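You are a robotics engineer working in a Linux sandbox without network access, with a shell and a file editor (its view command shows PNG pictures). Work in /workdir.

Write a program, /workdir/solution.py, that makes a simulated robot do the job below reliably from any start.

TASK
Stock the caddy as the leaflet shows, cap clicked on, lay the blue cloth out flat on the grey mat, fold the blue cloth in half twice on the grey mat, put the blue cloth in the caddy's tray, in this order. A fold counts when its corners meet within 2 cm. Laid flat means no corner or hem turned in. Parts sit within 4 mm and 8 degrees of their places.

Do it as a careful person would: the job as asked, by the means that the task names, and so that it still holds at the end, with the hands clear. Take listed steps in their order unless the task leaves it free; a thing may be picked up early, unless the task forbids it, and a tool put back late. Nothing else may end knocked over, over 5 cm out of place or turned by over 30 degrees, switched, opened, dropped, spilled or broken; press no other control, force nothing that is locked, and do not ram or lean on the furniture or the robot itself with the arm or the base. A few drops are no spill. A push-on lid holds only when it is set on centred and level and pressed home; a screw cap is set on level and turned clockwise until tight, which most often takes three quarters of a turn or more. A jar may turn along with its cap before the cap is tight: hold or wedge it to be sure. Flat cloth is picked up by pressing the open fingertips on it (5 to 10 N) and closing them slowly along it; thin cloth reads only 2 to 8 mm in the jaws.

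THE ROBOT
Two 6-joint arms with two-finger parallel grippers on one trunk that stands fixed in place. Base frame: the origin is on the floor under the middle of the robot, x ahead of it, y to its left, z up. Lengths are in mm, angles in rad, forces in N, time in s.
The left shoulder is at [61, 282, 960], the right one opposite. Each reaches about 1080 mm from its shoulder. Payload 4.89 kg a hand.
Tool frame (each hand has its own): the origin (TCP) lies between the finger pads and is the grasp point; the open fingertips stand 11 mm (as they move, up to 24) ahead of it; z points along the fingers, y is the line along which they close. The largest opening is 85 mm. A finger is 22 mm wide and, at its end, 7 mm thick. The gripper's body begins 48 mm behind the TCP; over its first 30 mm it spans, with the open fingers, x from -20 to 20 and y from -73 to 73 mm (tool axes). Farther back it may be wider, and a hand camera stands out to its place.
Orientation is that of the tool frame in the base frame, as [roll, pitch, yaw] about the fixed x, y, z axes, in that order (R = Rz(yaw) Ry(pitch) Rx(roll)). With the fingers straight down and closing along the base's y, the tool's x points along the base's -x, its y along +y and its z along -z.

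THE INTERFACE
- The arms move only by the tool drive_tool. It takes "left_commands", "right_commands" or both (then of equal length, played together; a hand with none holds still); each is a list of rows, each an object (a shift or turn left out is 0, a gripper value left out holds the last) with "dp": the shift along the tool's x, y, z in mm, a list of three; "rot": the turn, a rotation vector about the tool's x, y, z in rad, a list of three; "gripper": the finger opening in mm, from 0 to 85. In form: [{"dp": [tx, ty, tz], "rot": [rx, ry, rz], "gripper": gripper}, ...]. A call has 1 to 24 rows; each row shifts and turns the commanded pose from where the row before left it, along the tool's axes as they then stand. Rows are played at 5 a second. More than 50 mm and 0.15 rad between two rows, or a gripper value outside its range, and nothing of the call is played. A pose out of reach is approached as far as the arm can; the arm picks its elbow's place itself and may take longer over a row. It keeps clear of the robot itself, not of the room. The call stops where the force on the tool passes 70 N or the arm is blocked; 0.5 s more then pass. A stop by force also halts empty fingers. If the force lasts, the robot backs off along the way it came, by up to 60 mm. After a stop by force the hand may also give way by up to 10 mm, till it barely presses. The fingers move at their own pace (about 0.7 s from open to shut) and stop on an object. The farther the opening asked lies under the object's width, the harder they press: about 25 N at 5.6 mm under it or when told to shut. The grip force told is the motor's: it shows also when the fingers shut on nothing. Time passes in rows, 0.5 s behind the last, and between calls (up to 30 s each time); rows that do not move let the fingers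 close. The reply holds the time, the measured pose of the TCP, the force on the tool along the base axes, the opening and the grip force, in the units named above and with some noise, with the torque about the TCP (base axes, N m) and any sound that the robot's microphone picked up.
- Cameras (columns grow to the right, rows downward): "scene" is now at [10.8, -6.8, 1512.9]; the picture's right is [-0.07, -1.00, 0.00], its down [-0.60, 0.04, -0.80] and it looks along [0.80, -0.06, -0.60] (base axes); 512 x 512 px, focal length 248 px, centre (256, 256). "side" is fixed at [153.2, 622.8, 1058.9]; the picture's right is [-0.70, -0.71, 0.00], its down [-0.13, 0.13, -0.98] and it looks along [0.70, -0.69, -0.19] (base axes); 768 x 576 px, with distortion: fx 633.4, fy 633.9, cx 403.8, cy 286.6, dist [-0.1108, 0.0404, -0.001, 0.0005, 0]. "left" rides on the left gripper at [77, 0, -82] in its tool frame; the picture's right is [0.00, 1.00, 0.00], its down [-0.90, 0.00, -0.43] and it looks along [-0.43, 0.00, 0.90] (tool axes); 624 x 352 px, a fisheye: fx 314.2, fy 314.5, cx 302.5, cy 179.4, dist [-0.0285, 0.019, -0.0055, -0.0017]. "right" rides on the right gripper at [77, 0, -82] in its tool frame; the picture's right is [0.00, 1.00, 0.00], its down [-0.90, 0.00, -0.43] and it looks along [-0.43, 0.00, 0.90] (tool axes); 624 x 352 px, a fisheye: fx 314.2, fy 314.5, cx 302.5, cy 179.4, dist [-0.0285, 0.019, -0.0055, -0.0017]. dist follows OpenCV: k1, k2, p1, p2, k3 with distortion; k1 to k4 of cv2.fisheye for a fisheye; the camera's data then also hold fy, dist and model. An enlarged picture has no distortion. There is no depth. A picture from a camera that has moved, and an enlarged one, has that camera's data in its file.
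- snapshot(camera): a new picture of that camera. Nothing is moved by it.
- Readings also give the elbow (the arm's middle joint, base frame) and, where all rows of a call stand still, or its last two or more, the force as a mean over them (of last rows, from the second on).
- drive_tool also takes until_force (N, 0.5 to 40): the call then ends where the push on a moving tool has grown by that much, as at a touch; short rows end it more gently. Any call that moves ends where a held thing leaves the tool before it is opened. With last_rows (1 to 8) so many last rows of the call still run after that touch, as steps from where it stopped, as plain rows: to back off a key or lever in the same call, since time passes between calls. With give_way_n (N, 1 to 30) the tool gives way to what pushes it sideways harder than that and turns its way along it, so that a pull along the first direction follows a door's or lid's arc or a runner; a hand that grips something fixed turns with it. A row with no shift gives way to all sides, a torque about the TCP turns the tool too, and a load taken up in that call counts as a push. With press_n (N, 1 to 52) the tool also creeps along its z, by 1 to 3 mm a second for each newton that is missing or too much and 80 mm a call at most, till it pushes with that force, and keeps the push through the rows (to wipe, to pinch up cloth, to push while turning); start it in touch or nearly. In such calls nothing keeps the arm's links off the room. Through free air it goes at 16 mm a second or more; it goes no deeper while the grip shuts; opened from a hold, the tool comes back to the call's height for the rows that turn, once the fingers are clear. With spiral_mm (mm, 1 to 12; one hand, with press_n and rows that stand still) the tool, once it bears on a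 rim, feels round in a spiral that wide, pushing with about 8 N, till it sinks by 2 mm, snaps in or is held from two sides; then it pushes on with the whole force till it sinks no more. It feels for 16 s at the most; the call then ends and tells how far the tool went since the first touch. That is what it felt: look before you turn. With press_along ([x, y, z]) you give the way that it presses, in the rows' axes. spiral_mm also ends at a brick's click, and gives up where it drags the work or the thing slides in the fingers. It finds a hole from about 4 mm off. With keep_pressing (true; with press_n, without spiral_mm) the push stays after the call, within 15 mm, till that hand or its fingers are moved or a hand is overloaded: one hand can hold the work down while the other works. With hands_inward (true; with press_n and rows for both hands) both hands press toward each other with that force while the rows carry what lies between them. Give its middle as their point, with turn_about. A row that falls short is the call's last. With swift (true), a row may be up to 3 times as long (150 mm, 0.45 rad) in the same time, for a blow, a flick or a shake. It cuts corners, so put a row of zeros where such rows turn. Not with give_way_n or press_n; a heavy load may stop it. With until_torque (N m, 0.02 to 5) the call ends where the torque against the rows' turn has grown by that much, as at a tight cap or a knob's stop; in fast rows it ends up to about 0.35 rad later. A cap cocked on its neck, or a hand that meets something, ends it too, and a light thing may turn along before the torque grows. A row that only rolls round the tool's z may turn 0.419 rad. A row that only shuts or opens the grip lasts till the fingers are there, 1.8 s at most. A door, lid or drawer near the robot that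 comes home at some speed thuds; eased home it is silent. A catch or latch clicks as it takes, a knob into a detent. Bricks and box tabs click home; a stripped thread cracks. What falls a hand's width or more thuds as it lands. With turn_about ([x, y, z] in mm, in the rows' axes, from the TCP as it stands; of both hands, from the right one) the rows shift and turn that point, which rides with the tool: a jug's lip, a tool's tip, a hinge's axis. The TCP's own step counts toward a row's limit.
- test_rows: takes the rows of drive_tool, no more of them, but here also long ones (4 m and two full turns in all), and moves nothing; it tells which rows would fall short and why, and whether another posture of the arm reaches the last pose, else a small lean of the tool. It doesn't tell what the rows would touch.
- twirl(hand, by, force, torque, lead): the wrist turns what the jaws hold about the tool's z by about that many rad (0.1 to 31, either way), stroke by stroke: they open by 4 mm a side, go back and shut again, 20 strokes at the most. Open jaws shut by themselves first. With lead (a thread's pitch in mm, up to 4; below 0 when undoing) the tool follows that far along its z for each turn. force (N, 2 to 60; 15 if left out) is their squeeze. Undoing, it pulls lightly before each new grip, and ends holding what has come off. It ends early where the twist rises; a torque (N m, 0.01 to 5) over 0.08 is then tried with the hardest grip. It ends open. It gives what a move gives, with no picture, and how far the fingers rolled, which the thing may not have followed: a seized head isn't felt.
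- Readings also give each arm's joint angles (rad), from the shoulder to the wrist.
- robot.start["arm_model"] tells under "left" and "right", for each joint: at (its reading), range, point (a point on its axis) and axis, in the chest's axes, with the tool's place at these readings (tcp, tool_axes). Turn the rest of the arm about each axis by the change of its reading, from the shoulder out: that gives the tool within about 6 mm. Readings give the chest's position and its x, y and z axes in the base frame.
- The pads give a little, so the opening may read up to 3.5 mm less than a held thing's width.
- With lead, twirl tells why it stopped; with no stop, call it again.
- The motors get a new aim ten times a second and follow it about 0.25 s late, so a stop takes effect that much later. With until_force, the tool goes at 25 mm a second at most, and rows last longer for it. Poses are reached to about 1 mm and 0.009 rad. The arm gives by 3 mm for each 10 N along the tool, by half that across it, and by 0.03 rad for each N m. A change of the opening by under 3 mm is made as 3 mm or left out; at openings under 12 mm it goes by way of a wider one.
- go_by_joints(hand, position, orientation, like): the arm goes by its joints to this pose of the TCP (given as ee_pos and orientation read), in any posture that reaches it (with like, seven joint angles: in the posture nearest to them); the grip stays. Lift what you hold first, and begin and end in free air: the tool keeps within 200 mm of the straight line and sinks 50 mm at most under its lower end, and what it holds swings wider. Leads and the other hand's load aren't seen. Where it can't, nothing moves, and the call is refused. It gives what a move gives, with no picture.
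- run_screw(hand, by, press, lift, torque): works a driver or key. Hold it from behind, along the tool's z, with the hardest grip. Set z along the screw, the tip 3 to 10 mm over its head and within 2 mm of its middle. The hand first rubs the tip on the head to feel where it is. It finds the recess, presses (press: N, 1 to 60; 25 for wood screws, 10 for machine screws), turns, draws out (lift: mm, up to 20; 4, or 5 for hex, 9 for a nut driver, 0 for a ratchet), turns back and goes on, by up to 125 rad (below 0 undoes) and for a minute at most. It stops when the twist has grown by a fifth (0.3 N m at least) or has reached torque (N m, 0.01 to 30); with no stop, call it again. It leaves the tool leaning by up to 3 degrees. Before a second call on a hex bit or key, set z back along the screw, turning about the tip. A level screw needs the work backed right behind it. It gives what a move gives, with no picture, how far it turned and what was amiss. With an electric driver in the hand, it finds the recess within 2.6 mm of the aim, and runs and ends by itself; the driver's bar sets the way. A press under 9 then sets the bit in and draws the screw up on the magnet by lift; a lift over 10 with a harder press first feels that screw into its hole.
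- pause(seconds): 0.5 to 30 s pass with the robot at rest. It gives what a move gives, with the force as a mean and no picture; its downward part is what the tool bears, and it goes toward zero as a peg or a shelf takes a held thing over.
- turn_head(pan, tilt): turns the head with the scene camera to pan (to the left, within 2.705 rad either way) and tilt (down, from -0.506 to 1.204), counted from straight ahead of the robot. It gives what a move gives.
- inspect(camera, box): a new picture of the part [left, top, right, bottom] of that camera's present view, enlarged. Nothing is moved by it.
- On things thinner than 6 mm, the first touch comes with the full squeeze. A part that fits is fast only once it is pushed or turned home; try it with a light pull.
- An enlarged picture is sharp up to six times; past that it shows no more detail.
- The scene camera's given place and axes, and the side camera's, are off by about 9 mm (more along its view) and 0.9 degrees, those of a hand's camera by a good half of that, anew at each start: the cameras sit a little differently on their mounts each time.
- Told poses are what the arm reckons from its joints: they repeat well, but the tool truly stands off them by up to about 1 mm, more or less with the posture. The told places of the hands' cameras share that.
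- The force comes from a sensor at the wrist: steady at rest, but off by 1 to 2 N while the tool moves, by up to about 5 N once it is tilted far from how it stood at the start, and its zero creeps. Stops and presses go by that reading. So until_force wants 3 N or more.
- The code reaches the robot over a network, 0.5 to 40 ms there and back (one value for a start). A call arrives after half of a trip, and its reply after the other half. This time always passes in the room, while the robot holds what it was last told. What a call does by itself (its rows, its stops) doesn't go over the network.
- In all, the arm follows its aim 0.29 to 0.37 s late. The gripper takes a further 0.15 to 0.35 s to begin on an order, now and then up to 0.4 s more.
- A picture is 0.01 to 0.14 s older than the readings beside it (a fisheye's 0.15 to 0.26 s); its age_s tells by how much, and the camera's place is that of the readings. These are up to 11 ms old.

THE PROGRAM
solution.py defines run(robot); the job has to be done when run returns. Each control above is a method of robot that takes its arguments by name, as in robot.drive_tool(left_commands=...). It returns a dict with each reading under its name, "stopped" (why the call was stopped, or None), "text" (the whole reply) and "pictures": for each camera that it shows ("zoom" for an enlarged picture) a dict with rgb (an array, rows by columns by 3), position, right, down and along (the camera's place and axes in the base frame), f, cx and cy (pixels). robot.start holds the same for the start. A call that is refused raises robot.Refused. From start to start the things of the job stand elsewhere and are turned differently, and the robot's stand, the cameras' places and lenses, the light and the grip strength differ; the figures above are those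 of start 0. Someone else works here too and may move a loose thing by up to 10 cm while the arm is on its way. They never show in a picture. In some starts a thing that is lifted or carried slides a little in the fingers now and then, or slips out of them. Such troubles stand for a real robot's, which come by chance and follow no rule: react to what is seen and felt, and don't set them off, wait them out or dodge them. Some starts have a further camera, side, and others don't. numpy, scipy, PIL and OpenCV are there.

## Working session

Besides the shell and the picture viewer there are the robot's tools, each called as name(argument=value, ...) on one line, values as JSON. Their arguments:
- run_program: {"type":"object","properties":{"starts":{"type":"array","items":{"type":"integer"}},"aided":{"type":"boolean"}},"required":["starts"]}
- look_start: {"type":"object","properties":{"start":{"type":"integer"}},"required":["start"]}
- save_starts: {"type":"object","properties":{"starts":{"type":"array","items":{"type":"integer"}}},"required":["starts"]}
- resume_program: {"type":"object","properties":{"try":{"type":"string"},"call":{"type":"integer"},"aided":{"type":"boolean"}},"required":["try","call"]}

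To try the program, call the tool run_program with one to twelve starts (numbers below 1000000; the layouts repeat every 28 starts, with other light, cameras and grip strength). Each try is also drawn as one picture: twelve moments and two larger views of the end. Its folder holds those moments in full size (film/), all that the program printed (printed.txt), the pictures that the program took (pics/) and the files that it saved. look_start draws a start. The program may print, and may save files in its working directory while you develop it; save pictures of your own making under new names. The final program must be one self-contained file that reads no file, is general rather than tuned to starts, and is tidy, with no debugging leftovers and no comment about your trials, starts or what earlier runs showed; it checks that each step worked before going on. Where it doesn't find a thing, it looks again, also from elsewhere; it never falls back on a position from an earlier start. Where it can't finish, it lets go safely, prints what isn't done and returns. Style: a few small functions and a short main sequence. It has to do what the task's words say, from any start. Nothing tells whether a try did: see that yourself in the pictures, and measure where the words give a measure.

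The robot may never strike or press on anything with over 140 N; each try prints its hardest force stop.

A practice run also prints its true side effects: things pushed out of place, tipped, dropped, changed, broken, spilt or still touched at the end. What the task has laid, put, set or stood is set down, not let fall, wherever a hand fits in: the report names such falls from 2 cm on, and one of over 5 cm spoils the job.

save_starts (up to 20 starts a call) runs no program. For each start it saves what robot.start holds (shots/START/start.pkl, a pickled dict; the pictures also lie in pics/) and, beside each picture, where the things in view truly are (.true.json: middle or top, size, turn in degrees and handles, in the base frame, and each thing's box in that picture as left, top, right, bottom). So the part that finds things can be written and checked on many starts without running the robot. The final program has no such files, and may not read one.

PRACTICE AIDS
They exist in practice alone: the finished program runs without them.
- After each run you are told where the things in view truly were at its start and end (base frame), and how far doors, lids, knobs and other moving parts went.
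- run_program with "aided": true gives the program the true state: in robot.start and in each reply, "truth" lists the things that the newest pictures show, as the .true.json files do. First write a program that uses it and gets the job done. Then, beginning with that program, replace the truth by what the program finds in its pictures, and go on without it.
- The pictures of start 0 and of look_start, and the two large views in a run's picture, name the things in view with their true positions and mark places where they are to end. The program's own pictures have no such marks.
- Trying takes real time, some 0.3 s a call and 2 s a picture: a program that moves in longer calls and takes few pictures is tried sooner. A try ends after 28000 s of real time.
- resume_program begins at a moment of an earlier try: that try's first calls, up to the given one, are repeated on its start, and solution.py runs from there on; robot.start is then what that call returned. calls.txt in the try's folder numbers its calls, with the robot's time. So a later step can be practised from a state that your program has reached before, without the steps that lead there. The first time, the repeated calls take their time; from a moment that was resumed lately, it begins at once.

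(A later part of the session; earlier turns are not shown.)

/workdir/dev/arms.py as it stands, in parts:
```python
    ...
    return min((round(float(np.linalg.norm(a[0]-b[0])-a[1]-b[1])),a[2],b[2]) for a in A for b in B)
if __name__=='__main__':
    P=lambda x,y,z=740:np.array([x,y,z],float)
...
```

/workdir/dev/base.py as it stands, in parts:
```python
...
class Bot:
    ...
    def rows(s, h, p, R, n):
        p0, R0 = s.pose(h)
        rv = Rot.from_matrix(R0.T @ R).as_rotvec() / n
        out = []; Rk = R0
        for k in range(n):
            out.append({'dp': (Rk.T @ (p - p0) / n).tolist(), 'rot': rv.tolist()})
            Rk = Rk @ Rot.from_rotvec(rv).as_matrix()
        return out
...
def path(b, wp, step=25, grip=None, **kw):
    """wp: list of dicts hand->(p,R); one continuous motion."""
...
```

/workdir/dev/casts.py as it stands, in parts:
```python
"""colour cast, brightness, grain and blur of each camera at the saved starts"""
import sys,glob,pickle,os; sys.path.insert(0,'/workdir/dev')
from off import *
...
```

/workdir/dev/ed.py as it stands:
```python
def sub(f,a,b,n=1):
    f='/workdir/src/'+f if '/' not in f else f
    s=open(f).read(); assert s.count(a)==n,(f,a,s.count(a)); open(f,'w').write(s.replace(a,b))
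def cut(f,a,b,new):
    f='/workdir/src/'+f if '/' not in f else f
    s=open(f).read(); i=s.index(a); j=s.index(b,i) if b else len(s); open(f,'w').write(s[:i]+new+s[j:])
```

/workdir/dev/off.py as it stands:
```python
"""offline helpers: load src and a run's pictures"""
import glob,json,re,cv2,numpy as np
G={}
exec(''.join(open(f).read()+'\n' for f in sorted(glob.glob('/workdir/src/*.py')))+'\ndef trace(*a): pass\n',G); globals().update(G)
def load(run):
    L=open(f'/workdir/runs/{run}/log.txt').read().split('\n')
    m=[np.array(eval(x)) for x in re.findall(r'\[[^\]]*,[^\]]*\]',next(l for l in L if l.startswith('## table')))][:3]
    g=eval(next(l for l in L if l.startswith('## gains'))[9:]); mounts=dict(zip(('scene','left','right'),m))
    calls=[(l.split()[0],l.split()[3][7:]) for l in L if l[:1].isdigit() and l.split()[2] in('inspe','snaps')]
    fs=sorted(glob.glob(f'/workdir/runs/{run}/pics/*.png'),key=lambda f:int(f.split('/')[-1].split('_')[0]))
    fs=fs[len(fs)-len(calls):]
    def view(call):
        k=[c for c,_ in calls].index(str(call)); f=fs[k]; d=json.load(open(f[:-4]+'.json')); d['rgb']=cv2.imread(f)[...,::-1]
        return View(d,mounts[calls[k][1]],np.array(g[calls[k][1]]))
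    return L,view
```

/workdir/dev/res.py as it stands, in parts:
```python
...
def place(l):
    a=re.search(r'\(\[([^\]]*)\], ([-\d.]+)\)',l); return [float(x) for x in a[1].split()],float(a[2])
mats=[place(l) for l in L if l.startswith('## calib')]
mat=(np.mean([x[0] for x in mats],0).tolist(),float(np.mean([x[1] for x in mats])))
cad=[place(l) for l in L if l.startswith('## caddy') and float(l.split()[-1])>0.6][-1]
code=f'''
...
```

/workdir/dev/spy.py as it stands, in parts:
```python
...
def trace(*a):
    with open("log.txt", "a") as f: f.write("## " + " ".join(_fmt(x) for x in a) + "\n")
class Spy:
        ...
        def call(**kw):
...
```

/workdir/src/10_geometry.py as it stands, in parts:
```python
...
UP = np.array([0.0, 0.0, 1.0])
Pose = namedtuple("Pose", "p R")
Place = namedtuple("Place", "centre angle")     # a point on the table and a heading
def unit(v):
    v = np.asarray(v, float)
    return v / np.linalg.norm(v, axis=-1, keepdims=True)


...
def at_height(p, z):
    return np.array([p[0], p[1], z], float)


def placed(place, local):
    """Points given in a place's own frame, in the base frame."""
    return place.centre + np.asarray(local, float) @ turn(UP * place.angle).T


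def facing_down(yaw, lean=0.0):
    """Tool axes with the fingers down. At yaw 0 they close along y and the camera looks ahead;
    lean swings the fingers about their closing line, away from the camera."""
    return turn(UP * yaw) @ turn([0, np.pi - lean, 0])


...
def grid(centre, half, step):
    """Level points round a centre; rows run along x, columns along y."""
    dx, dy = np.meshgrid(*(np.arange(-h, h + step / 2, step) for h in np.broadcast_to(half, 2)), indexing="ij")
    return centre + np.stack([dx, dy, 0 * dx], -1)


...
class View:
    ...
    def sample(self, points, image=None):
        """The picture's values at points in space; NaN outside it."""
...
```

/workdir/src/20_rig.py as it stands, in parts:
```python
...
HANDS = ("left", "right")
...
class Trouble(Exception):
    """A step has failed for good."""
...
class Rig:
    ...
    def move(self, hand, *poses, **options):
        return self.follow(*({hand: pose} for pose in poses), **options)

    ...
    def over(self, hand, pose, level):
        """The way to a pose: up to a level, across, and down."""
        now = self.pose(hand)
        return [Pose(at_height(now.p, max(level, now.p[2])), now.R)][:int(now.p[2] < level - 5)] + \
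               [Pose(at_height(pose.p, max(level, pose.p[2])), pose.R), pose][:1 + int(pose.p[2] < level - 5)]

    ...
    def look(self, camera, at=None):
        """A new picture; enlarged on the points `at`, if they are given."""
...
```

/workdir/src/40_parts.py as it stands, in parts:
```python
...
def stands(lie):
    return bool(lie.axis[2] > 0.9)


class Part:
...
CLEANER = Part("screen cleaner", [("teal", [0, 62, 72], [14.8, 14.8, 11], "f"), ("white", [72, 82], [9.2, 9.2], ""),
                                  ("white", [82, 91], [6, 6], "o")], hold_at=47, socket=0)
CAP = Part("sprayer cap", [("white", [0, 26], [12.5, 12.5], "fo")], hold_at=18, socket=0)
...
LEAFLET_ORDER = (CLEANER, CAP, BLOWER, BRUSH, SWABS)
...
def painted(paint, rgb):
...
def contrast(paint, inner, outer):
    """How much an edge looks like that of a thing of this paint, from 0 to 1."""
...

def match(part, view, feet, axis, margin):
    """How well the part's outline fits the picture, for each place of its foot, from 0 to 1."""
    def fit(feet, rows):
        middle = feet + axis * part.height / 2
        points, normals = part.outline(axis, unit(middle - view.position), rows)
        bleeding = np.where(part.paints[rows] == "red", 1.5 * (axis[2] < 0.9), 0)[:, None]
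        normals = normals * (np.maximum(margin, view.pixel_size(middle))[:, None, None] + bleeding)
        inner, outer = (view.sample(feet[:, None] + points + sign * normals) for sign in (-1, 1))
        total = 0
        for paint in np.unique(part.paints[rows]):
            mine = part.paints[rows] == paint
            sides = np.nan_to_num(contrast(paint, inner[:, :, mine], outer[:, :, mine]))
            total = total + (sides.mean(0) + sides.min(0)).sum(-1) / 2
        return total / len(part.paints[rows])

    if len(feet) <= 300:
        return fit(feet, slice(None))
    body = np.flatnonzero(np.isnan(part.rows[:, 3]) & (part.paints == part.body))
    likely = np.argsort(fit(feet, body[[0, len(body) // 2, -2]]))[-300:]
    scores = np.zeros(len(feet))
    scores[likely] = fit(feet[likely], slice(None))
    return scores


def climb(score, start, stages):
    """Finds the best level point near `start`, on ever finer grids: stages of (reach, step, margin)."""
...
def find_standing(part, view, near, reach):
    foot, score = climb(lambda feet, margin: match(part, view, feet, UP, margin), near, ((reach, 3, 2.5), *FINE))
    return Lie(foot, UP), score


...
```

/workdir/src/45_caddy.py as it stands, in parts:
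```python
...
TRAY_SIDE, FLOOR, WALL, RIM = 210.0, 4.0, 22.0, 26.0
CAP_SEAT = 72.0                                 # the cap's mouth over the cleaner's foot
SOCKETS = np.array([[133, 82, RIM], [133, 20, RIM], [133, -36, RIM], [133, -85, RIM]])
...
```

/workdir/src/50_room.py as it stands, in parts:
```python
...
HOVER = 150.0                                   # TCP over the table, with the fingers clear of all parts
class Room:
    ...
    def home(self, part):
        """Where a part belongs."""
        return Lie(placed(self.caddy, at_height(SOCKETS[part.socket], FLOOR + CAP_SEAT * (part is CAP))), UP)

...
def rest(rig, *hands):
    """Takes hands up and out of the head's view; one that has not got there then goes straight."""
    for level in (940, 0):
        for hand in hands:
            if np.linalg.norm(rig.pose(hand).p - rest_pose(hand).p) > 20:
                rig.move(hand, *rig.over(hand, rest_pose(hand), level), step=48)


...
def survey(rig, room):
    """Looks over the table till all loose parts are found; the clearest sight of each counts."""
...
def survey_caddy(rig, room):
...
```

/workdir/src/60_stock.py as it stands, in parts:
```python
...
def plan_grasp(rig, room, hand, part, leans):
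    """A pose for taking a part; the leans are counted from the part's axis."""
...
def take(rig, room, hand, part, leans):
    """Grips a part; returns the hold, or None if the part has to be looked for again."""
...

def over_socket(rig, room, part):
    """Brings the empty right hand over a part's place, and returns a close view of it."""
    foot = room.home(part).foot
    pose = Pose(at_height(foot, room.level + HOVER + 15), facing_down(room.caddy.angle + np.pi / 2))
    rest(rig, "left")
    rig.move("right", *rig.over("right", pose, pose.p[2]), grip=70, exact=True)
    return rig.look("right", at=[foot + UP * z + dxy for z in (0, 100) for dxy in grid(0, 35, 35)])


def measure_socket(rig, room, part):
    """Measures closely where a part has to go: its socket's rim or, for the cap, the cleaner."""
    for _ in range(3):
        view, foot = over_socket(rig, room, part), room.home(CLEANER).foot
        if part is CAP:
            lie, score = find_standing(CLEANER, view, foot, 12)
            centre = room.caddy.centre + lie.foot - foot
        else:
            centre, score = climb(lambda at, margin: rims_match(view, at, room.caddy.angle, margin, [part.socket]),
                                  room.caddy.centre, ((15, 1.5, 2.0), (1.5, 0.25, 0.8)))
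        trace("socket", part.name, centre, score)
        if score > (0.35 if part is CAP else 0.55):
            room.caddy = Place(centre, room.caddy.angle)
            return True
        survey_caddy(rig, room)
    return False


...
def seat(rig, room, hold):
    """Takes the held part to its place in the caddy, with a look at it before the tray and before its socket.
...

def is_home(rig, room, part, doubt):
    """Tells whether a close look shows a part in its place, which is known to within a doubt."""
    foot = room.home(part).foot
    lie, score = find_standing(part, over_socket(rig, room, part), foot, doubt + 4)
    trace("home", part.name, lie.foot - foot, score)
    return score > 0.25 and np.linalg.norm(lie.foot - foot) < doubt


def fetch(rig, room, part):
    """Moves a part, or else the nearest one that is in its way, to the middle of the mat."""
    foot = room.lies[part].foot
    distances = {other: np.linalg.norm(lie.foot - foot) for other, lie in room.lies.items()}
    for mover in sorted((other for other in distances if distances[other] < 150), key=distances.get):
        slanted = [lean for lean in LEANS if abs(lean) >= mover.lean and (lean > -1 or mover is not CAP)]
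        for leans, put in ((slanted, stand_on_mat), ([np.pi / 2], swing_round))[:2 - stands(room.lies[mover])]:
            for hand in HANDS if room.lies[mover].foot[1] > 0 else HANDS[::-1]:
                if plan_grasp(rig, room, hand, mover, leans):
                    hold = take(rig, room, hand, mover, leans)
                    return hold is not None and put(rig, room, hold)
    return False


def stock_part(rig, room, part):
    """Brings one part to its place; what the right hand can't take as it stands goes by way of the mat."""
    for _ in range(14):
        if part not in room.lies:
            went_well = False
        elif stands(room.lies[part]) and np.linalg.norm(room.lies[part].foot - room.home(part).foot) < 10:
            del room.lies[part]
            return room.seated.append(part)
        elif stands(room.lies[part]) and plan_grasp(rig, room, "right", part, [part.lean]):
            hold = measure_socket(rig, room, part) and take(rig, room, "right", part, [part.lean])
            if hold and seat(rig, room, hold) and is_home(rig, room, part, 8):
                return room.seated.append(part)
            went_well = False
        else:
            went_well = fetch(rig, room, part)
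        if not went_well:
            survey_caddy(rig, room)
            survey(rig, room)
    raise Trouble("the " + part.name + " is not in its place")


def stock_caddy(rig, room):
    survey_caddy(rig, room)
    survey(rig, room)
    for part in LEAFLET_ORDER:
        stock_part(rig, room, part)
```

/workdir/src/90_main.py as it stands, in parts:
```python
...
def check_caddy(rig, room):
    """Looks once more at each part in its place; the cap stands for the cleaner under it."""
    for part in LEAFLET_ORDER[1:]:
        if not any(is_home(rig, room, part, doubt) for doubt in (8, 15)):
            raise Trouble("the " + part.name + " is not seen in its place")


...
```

View /tmp/a.png

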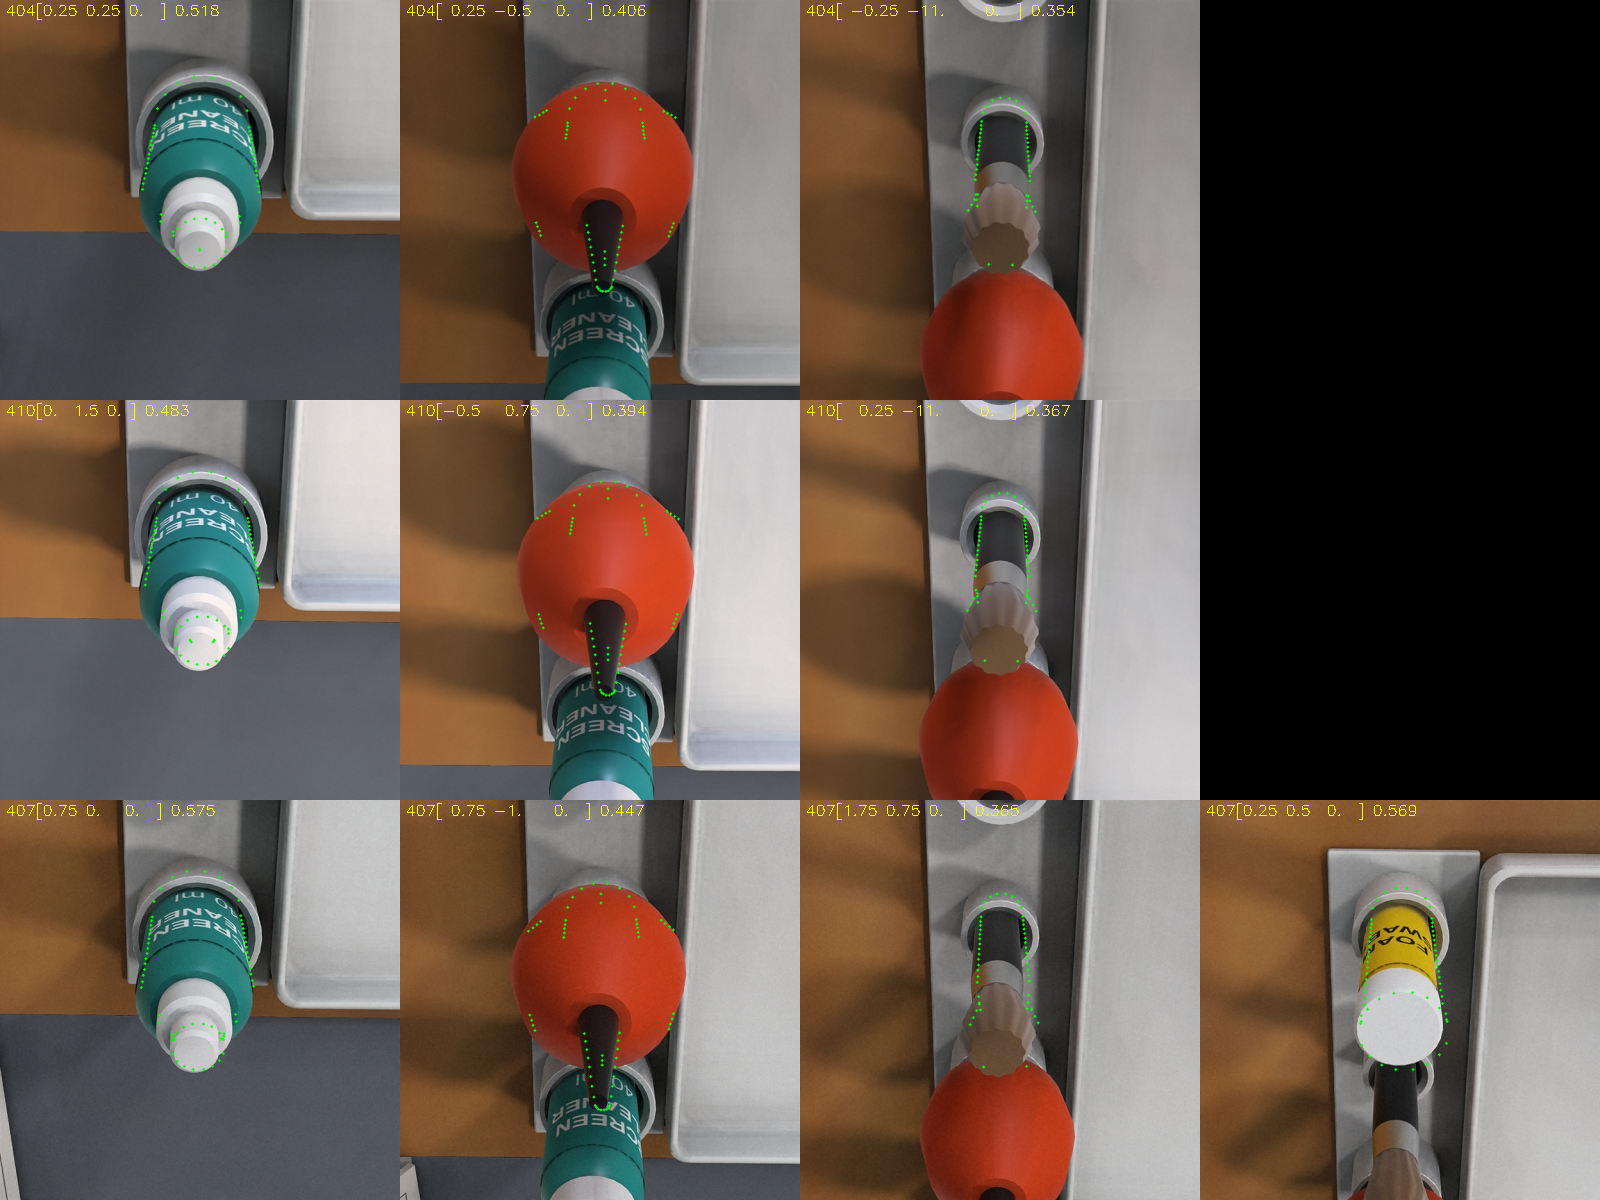

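```bash
cd /workdir; cat > /tmp/t8.py <<'E'
import sys,os,pickle; sys.path.insert(0,'/workdir/dev')
from off import *
P={p.name:p for p in LEAFLET_ORDER}
def samples():
  for d in sorted(glob.glob('/workdir/runs/08[0789]_*')):
    run=os.path.basename(d)
    try: L,view=load(run)
    except Exception: continue
    c=None; T={}
    for i,l in enumerate(L):
        if l.startswith('      T ') and not any(k in l for k in ('caddy','mat','cloth','leaflet')): T[' '.join(l.split()[1:3])]=eval(l[l.index('[['):])
        if l.startswith(('## caddy','## socket')) and '[' in l: c=np.array(re.findall(r'\[([^\]]*)\]',l)[0].split(),float)
        if l.startswith(('## home','## socket')):
            name=' '.join(l.split()[2:4]); part=P[name]
            try: v=view(next(x for x in L[i::-1] if x[:1].isdigit()).split()[0])
            except Exception: continue
            foot=c+at_height(SOCKETS[part.socket],FLOOR+CAP_SEAT*(part is CAP))
            filled=l.startswith('## home') and name in T and np.linalg.norm((T[name][0]-foot)[:2])<8
            yield run,part,filled,v,foot
def paint_score(part,view,feet):
    across=unit(np.cross(UP,view.position-feet.mean(0))); front=np.cross(across,UP)
    z,r=part.rows[:,0],part.rows[:,1]; rows=np.isnan(part.rows[:,3])&((z>RIM)|(part is CAP))
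    total=[]
    for paint in np.unique(part.paints[rows]):
        m=rows&(part.paints==paint); axis=feet[:,None]+z[m,None]*UP
        inner=view.sample(axis+r[m,None]*front)
        total.append(np.nan_to_num(np.min([contrast(paint,inner,view.sample(axis+s*(part.radii.max()+6)*across)) for s in (1,-1)],0)).mean(-1))
    return np.array(total)
if __name__=='__main__':
  R={}
  for run,part,filled,v,foot in samples():
    feet=grid(foot,4,2).reshape(-1,3); s=paint_score(part,v,feet); k=np.argmax(s.mean(0))
    R.setdefault((part.name,bool(filled)),[]).append([find_standing(part,v,foot,3)[1],s[:,k].mean(),*s[:,k]])
  for k,x in sorted(R.items()):
    x=np.array(x); print(k,len(x),np.unique(P[k[0]].paints),'min',x.min(0).round(2),'5%',np.percentile(x,5,0).round(2),'95%',np.percentile(x,95,0).round(2),'max',x.max(0).round(2))
E
time python3 /tmp/t8.py
```

```text
('dust blower', False) 75 ['black' 'red'] min [0. 0. 0. 0.] 5% [0.12 0.   0.   0.  ] 95% [0.16 0.05 0.11 0.  ] max [0.42 1.   1.   1.  ]
('dust blower', True) 82 ['black' 'red'] min [0.26 0.51 0.5  0.01] 5% [0.33 0.82 0.82 0.73] 95% [0.46 1.   1.   1.  ] max [0.49 1.   1.   1.  ]
('lens brush', False) 46 ['any' 'black'] min [0.31 0.63 0.7  0.47] 5% [0.32 0.68 0.79 0.6 ] 95% [0.39 0.94 1.   0.97] max [0.4 1.  1.  1. ]
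('lens brush', True) 82 ['any' 'black'] min [0.29 0.55 0.75 0.2 ] 5% [0.31 0.67 0.8  0.39] 95% [0.45 0.95 1.   0.98] max [0.5 1.  1.  1. ]
('screen cleaner', False) 51 ['teal' 'white'] min [0.   0.17 0.   0.33] 5% [0.   0.32 0.   0.64] 95% [0.11 0.45 0.   0.9 ] max [0.41 1.   1.   1.  ]
('screen cleaner', True) 46 ['teal' 'white'] min [0.43 0.94 0.89 0.98] 5% [0.46 0.95 0.9  1.  ] 95% [0.57 1.   1.   1.  ] max [0.61 1.   1.   1.  ]
('sprayer cap', False) 51 ['white'] min [0.12 1.   1.  ] 5% [0.12 1.   1.  ] 95% [0.19 1.   1.  ] max [0.69 1.   1.  ]
('sprayer cap', True) 85 ['white'] min [0.75 0.96 0.96] 5% [0.8 1.  1. ] 95% [0.85 1.   1.  ] max [0.86 1.   1.  ]
('swab tube', False) 44 ['white' 'yellow'] min [0.06 0.47 0.94 0.  ] 5% [0.07 0.5  1.   0.  ] 95% [0.1 0.5 1.  0. ] max [0.49 0.88 1.   0.76]
('swab tube', True) 76 ['white' 'yellow'] min [0.42 0.95 0.97 0.91] 5% [0.47 0.98 1.   0.97] 95% [0.56 1.   1.   1.  ] max [0.59 1.   1.   1.  ]
real	0m50.653s
user	0m47.826s
sys	0m0.566s
```

```bash
cd /workdir; python3 - <<'E'
import sys; sys.path.insert(0,'dev')
from ed import *
sub('src/40_parts.py','''def match(part, view, feet, axis, margin):
    """How well the part's outline fits the picture, for each place of its foot, from 0 to 1."""''','''def match(part, view, feet, axis, margin, hidden=0.0):
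    """How well the part's outline, from a hidden height up, fits the picture for each place of its foot, from 0 to 1."""''')
sub('src/40_parts.py','''        return fit(feet, slice(None))
''','''        return fit(feet, part.rows[:, 0] >= hidden)
''')
E
cat > /tmp/t9.py <<'E'
import sys,os,pickle; sys.path.insert(0,'/workdir/dev')
from off import *
R={}
for d in sorted(glob.glob('/workdir/runs/08[0789]_*')):
    run=os.path.basename(d)
    try: L,view=load(run)
    except Exception: continue
    T={}; seen=set()
    for i,l in enumerate(L):
        if l.startswith('      T ') and not any(k in l for k in ('caddy','mat','cloth','leaflet')): T[' '.join(l.split()[1:3])]=eval(l[l.index('[['):])
        if l.startswith('## caddy') and float(l.split()[-1])>0.6:
            c=np.array(re.findall(r'\[([^\]]*)\]',l)[0].split(),float); a=float(l.split('],')[1].split(')')[0]); call=next(x for x in L[i::-1] if x[:1].isdigit())
            if 'scene' not in call: continue
            v=None
            for part in LEAFLET_ORDER:
                foot=placed(Place(c,a),at_height(SOCKETS[part.socket],FLOOR+CAP_SEAT*(part is CAP)))
                filled=lambda p: bool(p.name in T and np.linalg.norm((T[p.name][0]-placed(Place(c,a),SOCKETS[p.socket]))[:2])<8)
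                key=(part.name,filled(part))+((filled(CAP),) if part is CLEANER else (filled(CLEANER),) if part is CAP else ())
                if key in seen: continue
                seen.add(key); v=v or view(call.split()[0])
                p,s=climb(lambda feet,m: match(part,v,feet,UP,m,0 if part is CAP else RIM),foot,((6,1,1.5),))
                R.setdefault(key,[]).append([s,*(p-foot)[:2]])
for k,x in sorted(R.items()):
    x=np.array(x); print(k,len(x),'min',x.min(0).round(2),'5%',np.percentile(x,5,0).round(2),'50',np.median(x,0).round(2),'95%',np.percentile(x,95,0).round(2),'max',x.max(0).round(2))
E
time python3 /tmp/t9.py
```

```text
('dust blower', False) 47 min [ 0. -6. -6.] 5% [ 0. -6. -6.] 50 [ 0. -6. -6.] 95% [ 0. -6. -6.] max [ 0. -6. -6.]
('dust blower', True) 43 min [ 0.57 -2.   -4.  ] 5% [ 0.61 -1.   -3.  ] 50 [ 0.77  1.   -2.  ] 95% [0.86 2.   0.  ] max [0.94 3.   2.  ]
('lens brush', False) 47 min [ 0.04 -6.    1.  ] 5% [ 0.05 -6.    1.3 ] 50 [ 0.06 -6.    3.  ] 95% [ 0.07 -5.    5.  ] max [ 0.07 -5.    5.  ]
('lens brush', True) 43 min [ 0.72 -6.   -5.  ] 5% [ 0.77 -6.   -2.  ] 50 [ 0.84 -3.    0.  ] 95% [0.89 1.7  2.  ] max [0.9 4.  5. ]
('screen cleaner', False, False) 47 min [ 0. -6. -6.] 5% [ 0. -6. -6.] 50 [ 0. -6. -6.] 95% [ 0. -6. -6.] max [0.14 6.   2.  ]
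('screen cleaner', True, False) 5 min [ 0.57 -2.   -1.  ] 5% [ 0.58 -1.4  -1.  ] 50 [ 0.65  1.   -1.  ] 95% [0.72 3.6  0.8 ] max [0.73 4.   1.  ]
('screen cleaner', True, True) 46 min [ 0.28 -6.   -3.  ] 5% [ 0.29 -6.   -2.  ] 50 [ 0.34 -4.    0.  ] 95% [0.4 1.  3. ] max [0.41 2.   5.  ]
('sprayer cap', False, False) 47 min [ 0. -6. -6.] 5% [ 0. -6. -6.] 50 [ 0. -6. -6.] 95% [ 0. -6. -6.] max [ 0.16 -4.   -5.  ]
('sprayer cap', False, True) 5 min [ 0.13 -5.   -6.  ] 5% [ 0.13 -3.6  -4.8 ] 50 [0.14 3.   0.  ] 95% [0.17 5.8  1.6 ] max [0.18 6.   2.  ]
('sprayer cap', True, True) 46 min [ 0.44 -2.   -3.  ] 5% [ 0.58 -2.   -2.  ] 50 [ 0.67 -1.   -1.  ] 95% [0.72 1.   2.  ] max [0.82 2.   3.  ]
('swab tube', False) 47 min [ 0. -6. -6.] 5% [ 0. -6. -6.] 50 [ 0. -6. -6.] 95% [ 0. -6. -6.] max [ 0. -6. -6.]
('swab tube', True) 40 min [ 0.5 -4.  -4. ] 5% [ 0.67 -4.   -4.  ] 50 [ 0.74 -2.   -2.  ] 95% [ 0.78 -0.95 -0.9 ] max [0.79 0.   1.  ]
real	0m8.558s
user	0m7.673s
sys	0m0.641s
```

```bash
cd /workdir; python3 - <<'E'
import sys; sys.path.insert(0,'dev')
from ed import *
sub('src/40_parts.py','''    if len(feet) <= 300:
        return fit(feet, part.rows[:, 0] >= hidden)
    body = np.flatnonzero(np.isnan(part.rows[:, 3]) & (part.paints == part.body))
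    likely = np.argsort(fit(feet, body[[0, len(body) // 2, -2]]))[-300:]
    scores = np.zeros(len(feet))
    scores[likely] = fit(feet[likely], slice(None))
''','''    body = np.flatnonzero(np.isnan(part.rows[:, 3]) & (part.paints == part.body))
    likely = np.argsort(fit(feet, body[[0, len(body) // 2, -2]]))[-300:] if len(feet) > 300 else slice(None)
    scores = np.zeros(len(feet))
    scores[likely] = fit(feet[likely], part.rows[:, 0] >= hidden)
''')
cut('src/60_stock.py','def is_home','def fetch','''def is_home(rig, room, part):
    """Tells whether the head sees a part standing in its place; before that is denied, the caddy is looked for anew."""
    rest(rig, *HANDS)
    for _ in range(2):
        foot = room.home(part).foot
        view = rig.look("scene", at=grid(foot + 40 * UP, 150, 150))
        score = match(part, view, grid(foot, 6, 1).reshape(-1, 3), UP, 1.5, hidden=RIM * (part is not CAP)).max()
        trace("home", part.name, score)
        if score > 0.3:
            return True
        survey_caddy(rig, room)
    return False


''')
cut('src/60_stock.py','def stock_part','def stock_caddy','''def stock_part(rig, room, part):
    """Brings one part to its place; what the right hand can't take as it stands goes by way of the mat.
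    The cap counts only with its click."""
    for _ in range(14):
        lie, fetched = room.lies.get(part), False
        if lie and stands(lie) and plan_grasp(rig, room, "right", part, [part.lean]):
            hold = measure_socket(rig, room, part) and take(rig, room, "right", part, [part.lean])
            if hold and (seat(rig, room, hold) or part is not CAP) and is_home(rig, room, part):
                return room.seated.append(part)
        elif lie:
            fetched = fetch(rig, room, part)
        if not fetched:
            survey_caddy(rig, room)
            survey(rig, room)
    raise Trouble("the " + part.name + " is not in its place")


''')
cut('src/60_stock.py','def over_socket','        if part is CAP:\n            lie, score','''def measure_socket(rig, room, part):
    """Measures with the empty right hand's camera where a part has to go: its socket's rim or, for the cap, the cleaner."""
    for _ in range(3):
        foot = room.home(part).foot
        pose = Pose(at_height(foot, room.level + HOVER + 15), facing_down(room.caddy.angle + np.pi / 2))
        rest(rig, "left")
        rig.move("right", *rig.over("right", pose, pose.p[2]), grip=70, exact=True)
        view = rig.look("right", at=[foot + UP * z + dxy for z in (0, 100) for dxy in grid(0, 35, 35)])
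''')
sub('src/60_stock.py','''            lie, score = find_standing(CLEANER, view, foot, 12)
            centre = room.caddy.centre + lie.foot - foot
''','''            lie, score = find_standing(CLEANER, view, room.home(CLEANER).foot, 12)
            centre = room.caddy.centre + lie.foot - room.home(CLEANER).foot
''')
sub('src/90_main.py','if not any(is_home(rig, room, part, doubt) for doubt in (8, 15)):','if not is_home(rig, room, part):')
E
cat src/80_fold.py; cat dev/at.py; grep -n "" runs/089_start409/log.txt | awk -F: '/## state 0.839 \[227.09/{f=1} f{print; n++} n>12{exit}' | cut -c1-260
```

```text
# ---------------------------------------------------------------- folding the cloth

def fold(rig, room, layers):
    """Turns the cloth's near half over like a page; tells whether it has come out neatly on the mat.
    On a strip the right hand goes as the left, which has the loose corners."""
    lean = 0.25 * (layers - 1)
    taken = take_at_edge(rig, room, layers, lean)
    if taken is None:
        return False
    (quad, tips), ways = taken, {}
    ahead, left = axes_of(quad)
    for hand, far in zip(HANDS, quad[::3]):
        way = far - (INSET * SIDE[hand] + 2 * (layers - 1)) * left + 5 * layers * UP - tips[hand]
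        length = past_edge(room, far) + past_edge(room, quad[1:3]).mean() + (7 if layers == 1 else 4)
        ways[hand] = ways["left"] if ways and layers > 1 else way + (length - way @ ahead) * ahead
    arc = [({hand: tips[hand] + (1 - np.cos(t)) / 2 * way + 0.36 * np.sin(t) * (way @ ahead) * UP for hand, way in ways.items()},
            ahead, TILT * max(0, 1 - t / 2)) for t in np.linspace(0, np.pi, 13)[1:]]
    room.cloth = quad[::3].mean(0) - CLOTH_SIDE / 4 * ahead
    if not lay_hem(rig, room, arc, lean):
        return False
    errors, quad = deviation(rig, room, 2 * layers)
    return errors.max() < 14 and on_mat(room, quad)


def tray_way(room):
    """The way of the packet's crease in over the tray's left wall."""
    return [({"right": placed(room.caddy, (-5, y, z))}, heading(room.caddy.angle - np.pi / 2), 0)
            for y, z in ((190, 160), (135, 143), (90, 132), (45, 98), (-15, 45), (-48, FLOOR + 7))]


def put_in_tray(rig, room):
    """Lifts the packet by its crease and lays it in the tray; tells whether it lies there neatly."""
    survey_caddy(rig, room)
    taken = take_at_edge(rig, room, 4)
    if taken is None:
        return False
    quad, tips = taken
    rig.follow(*(hem_poses(*stop, 0) for stop in peeled(tips, axes_of(quad)[0], 165) + tray_way(room)[:1]), step=14)
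    follow_caddy(rig, room)
    room.cloth = room.caddy.centre
    if not lay_hem(rig, room, tray_way(room)):
        return False
    errors, quad = deviation(rig, room, 4)
    return errors.max() < 16 and abs((quad - room.caddy.centre) @ turn(UP * room.caddy.angle)).max() < TRAY_SIDE / 2
"""python3 dev/at.py run:call ... : the head's (or any) picture taken at a logged call, cropped to the cloth"""
import cv2,glob,json,sys,numpy as np
ims=[]; W,H=530,380
for a in sys.argv[1:]:
    run,call=a.split(':')
    calls=[l.split()[0] for l in open(f'/workdir/runs/{run}/log.txt') if l[0].isdigit() and l.split()[2] in('inspe','snaps')]
    fs=sorted(glob.glob(f'/workdir/runs/{run}/pics/*.png'),key=lambda f:int(f.split('/')[-1].split('_')[0]))
    fs=fs[len(fs)-len(calls):]
    f=fs[calls.index(call)]
    im=cv2.imread(f); b=(im[...,0].astype(int)-im[...,2]>50); b=cv2.morphologyEx(b.astype(np.uint8),cv2.MORPH_OPEN,np.ones((9,9)))
    n,lab,st,_=cv2.connectedComponentsWithStats(b)
    if n>1:
        x,y,ww,hh,_=st[1+np.argmax(st[1:,4])]; im=im[max(0,y-15):y+hh+15,max(0,x-15):x+ww+15]
    s=min(W/im.shape[1],H/im.shape[0]); im=cv2.resize(im,None,fx=s,fy=s,interpolation=cv2.INTER_AREA)
    c=np.zeros((H,W,3),np.uint8); c[:im.shape[0],:im.shape[1]]=im[:H,:W]; cv2.putText(c,a[4:]+' '+f.split('/')[-1][:3],(5,15),0,0.5,(0,255,255),1); ims.append(c)
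while len(ims)%3: ims.append(ims[0]*0)
cv2.imwrite('/tmp/a.png',np.vstack([np.hstack(ims[i:i+3]) for i in range(0,len(ims),3)]))
735:## state 0.839 [227.09 295.9  278.85 291.86] [ 5.39  9.18 18.93  8.1 ]
736:451 893.6 drive right=18 left=18 l[720.7, 143.4, 891.8] F[1.1, 1.1, -1.2] w70.8 g0.0 r[898.9, 105.5, 888.0] F[-1.0, -0.8, -2.4] w70.4 g0.1 !!  |  {'left hand out of reach, approached as far as the arm can': 'row 15 (row 15: the arm would meet the other arm
737:## pinch give up []
738:452 895.1 drive left=4 right=4 l[721.0, 143.4, 936.4] F[1.0, 0.7, -1.1] w70.8 g0.0 r[902.1, 97.1, 940.3] F[-0.7, -1.1, -0.5] w70.4 g0.1
739:453 895.9 drive left=1 right=1 l[721.2, 143.5, 941.4] F[1.3, 0.8, -1.5] w70.8 g0.1 r[902.4, 97.0, 944.6] F[0.0, -0.9, -0.9] w70.4 g0.1
740:454 898.4 drive left=9 l[601.0, 481.2, 1099.0] F[0.0, 0.5, -0.5] w70.8 g0.1
741:455 901.9 drive right=14 r[600.1, -480.7, 1101.3] F[-0.4, -0.1, 0.1] w70.4 g0.0
742:456 None inspe camera=scene box=[180, 233, 312, 315]
743:## state 0.838 [227.53 296.13 277.98 291.66] [ 5.06  9.74 18.74  8.2 ]
744:457 905.7 drive right=18 left=18 l[718.3, 146.8, 891.3] F[0.9, 0.8, -0.7] w70.8 g0.1 r[895.0, 107.6, 886.8] F[-0.9, -0.6, -1.9] w70.4 g0.0 !!  |  {'left hand out of reach, approached as far as the arm can': 'row 15 (row 15: the arm would meet the other arm
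745:## pinch give up []
746:458 907.4 drive left=4 right=4 l[718.6, 146.8, 936.3] F[0.7, 1.0, -0.8] w70.8 g0.1 r[898.3, 98.4, 939.0] F[-0.2, -0.9, -0.5] w70.4 g0.0
747:459 908.2 drive left=1 right=1 l[718.3, 146.8, 941.1] F[1.0, 0.7, -1.3] w70.8 g0.1 r[898.2, 98.7, 943.7] F[-0.4, -0.9, -0.4] w70.4 g0.1
```

```bash
cd /workdir; cat > dev/states.py <<'E'
"""python3 dev/states.py RUN tag first last -> the pictures behind a run's trace lines"""
import sys; sys.path.insert(0,'/workdir/dev')
from off import *
L,view=load(sys.argv[1]); ims=[]; W,H=400,330
idx=[i for i,l in enumerate(L) if re.match('## ('+sys.argv[2]+')',l)][int(sys.argv[3]):int(sys.argv[4])]
for i in idx:
    call=next(x for x in L[i::-1] if x[:1].isdigit() and 'None' in x[:12]).split()[0]; v=view(call)
    im=np.nan_to_num(v.rgb).clip(0,255).astype(np.uint8)[...,::-1]
    b=cv2.morphologyEx((painted('blue',v.rgb)>.5).astype(np.uint8),cv2.MORPH_OPEN,np.ones((9,9)))
    n,lab,st,_=cv2.connectedComponentsWithStats(b); x,y,ww,hh,_=st[1+np.argmax(st[1:,4])]
    im=im[max(0,y-30):y+hh+30,max(0,x-30):x+ww+30]; s=min(W/im.shape[1],H/im.shape[0]); im=cv2.resize(im,None,fx=s,fy=s,interpolation=cv2.INTER_AREA)
    c=np.zeros((H,W,3),np.uint8); c[:im.shape[0],:im.shape[1]]=im[:H,:W]; cv2.putText(c,call+L[i][2:40],(5,15),0,0.5,(0,255,255),1); ims.append(c)
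while len(ims)%4: ims.append(ims[0]*0)
cv2.imwrite('/tmp/a.png',np.vstack([np.hstack(ims[i:i+4]) for i in range(0,len(ims),4)]))
E
python3 dev/states.py 089_start409 state 0 12
```

```text
(no output)
```

View /tmp/a.png

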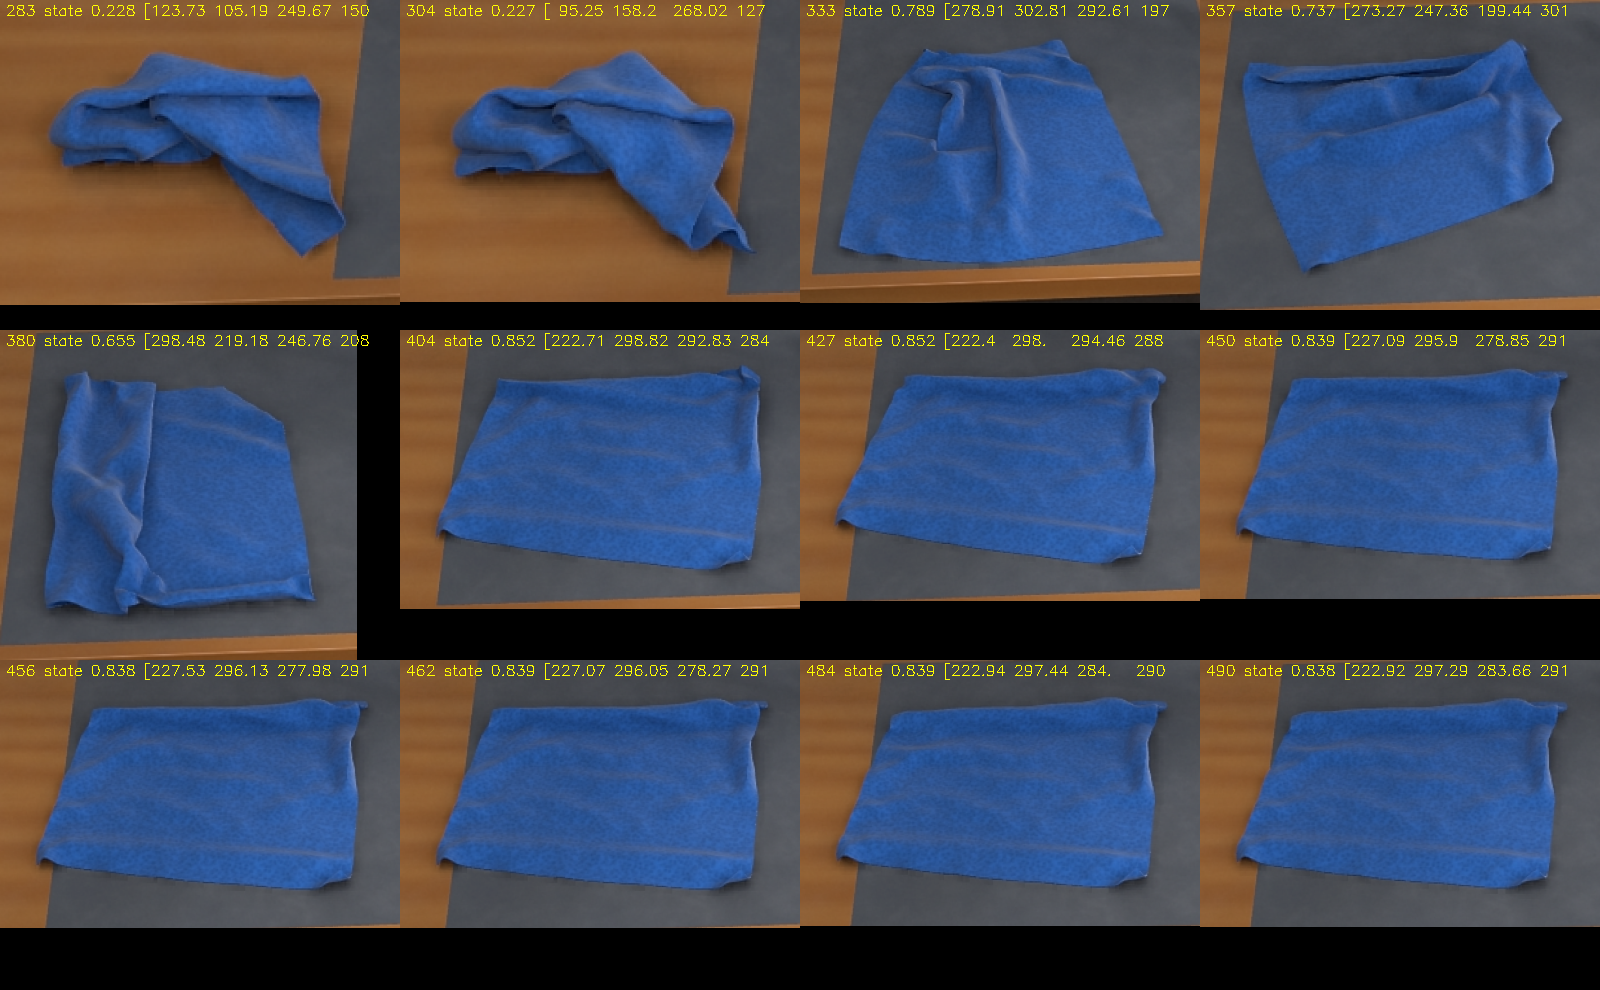

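```bash
cd /workdir; grep -c "## state" runs/089_start411/log.txt; grep "^## state\|^## gaps\|give up" runs/089_start411/log.txt | cut -c1-100 | tail -42; python3 dev/states.py 089_start411 state 2 18
```

```text
31
## pinch give up ['right']
## state 0.292 [176.57 151.03 163.14 156.26] [ 9.18 24.24  6.57  6.58]
## state 0.249 [146.1  146.57 141.87 158.99] [ 8.87  8.25 11.07  3.21]
## state 0.315 [179.56 152.17 134.17 247.78] [38.99  7.24  7.12 25.84]
## state 0.308 [242.23 161.44 159.32 142.71] [10.28 13.28  8.37  7.73]
## state 0.312 [238.69 167.92 169.29 140.19] [17.42 24.13 11.44 10.5 ]
## state 0.323 [255.38 180.6  164.49 141.  ] [15.71 27.98 14.1   9.94]
## state 0.953 [294.03 297.91 281.83 282.14] [ 6.35  6.53 16.01  6.8 ]
## state 0.951 [286.94 291.2  282.67 292.51] [ 5.63 14.6   7.74  4.73]
## gaps 1 0.999 [296.03 296.89 293.54 293.8 ] [10.57  3.99  3.47  2.1 ]
## gaps 1 1.001 [296.7  296.69 293.57 294.8 ] [10.35  3.62  3.27  1.99]
## state 1.008 [297.69 297.15 296.37 294.56] [9.71 7.65 3.46 3.86]
## gaps 1 1.003 [296.65 293.81 294.16 296.87] [2.43 9.   2.21 4.88]
## gaps 1 0.996 [295.24 292.83 293.33 295.87] [2.33 3.35 3.26 2.92]
## state 1.000 [295.6  292.6  295.25 295.32] [6.49 8.44 3.55 7.35]
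## gaps 1 1.007 [296.47 297.5  295.55 294.91] [3.85 2.96 2.55 1.6 ]
## gaps 2 0.993 [299.56 139.27 301.9  148.56] [1.31 1.5  5.23 2.28]
## gaps 4 1.054 [150.22 152.3  154.9  150.87] [ 2.48  3.44  3.74 14.82]
## state 0.269 [152.57 152.11 160.02 151.04] [ 4.46  4.56  4.42 14.53]
## state 0.617 [291.33 213.22 325.35 142.43] [ 4.49  7.95 19.01  8.6 ]
## state 0.561 [326.17 132.22 258.66 214.52] [29.69 13.85 14.7  16.39]
## state 0.694 [269.58 250.9  229.63 241.41] [ 6.69  2.25 24.8  26.08]
## state 0.592 [296.12 164.89 289.59 196.78] [ 7.96  7.69  2.15 25.27]
## state 0.952 [287.67 296.66 282.03 291.36] [ 6.58  2.81 28.62  5.77]
## state 0.960 [291.79 296.63 280.22 292.53] [ 5.98 29.24  4.42  9.21]
## state 0.948 [287.67 297.02 282.31 288.1 ] [ 5.37  4.77 27.21  4.17]
## state 0.961 [285.83 294.81 288.34 295.41] [ 6.   27.96  5.04  3.95]
## pinch give up []
## state 0.961 [285.52 294.83 288.36 295.37] [ 6.63 27.38  4.95  4.03]
## pinch give up []
## state 0.961 [285.49 294.79 288.41 295.38] [ 6.49 27.44  4.92  4.2 ]
## state 0.981 [293.89 293.59 290.93 296.9 ] [ 5.09 27.58  4.69  5.83]
## pinch give up []
## state 0.982 [293.76 293.53 291.44 297.2 ] [ 4.71 27.62  4.91  5.79]
## pinch give up []
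## state 0.982 [293.99 293.61 290.99 297.1 ] [ 5.18 27.32  5.04  6.13]
## state 0.967 [296.53 294.65 281.29 295.91] [ 5.07 27.78  4.95  6.83]
## pinch give up []
## state 0.966 [296.52 294.55 281.13 296.04] [ 5.14 27.91  5.05  6.79]
## state 0.707 [299.71 171.05 270.72 281.89] [14.62 18.52 18.77  5.  ]
## pinch give up []
## state 0.707 [300.05 170.95 270.34 282.22] [14.44 18.33 18.83  4.45]
```

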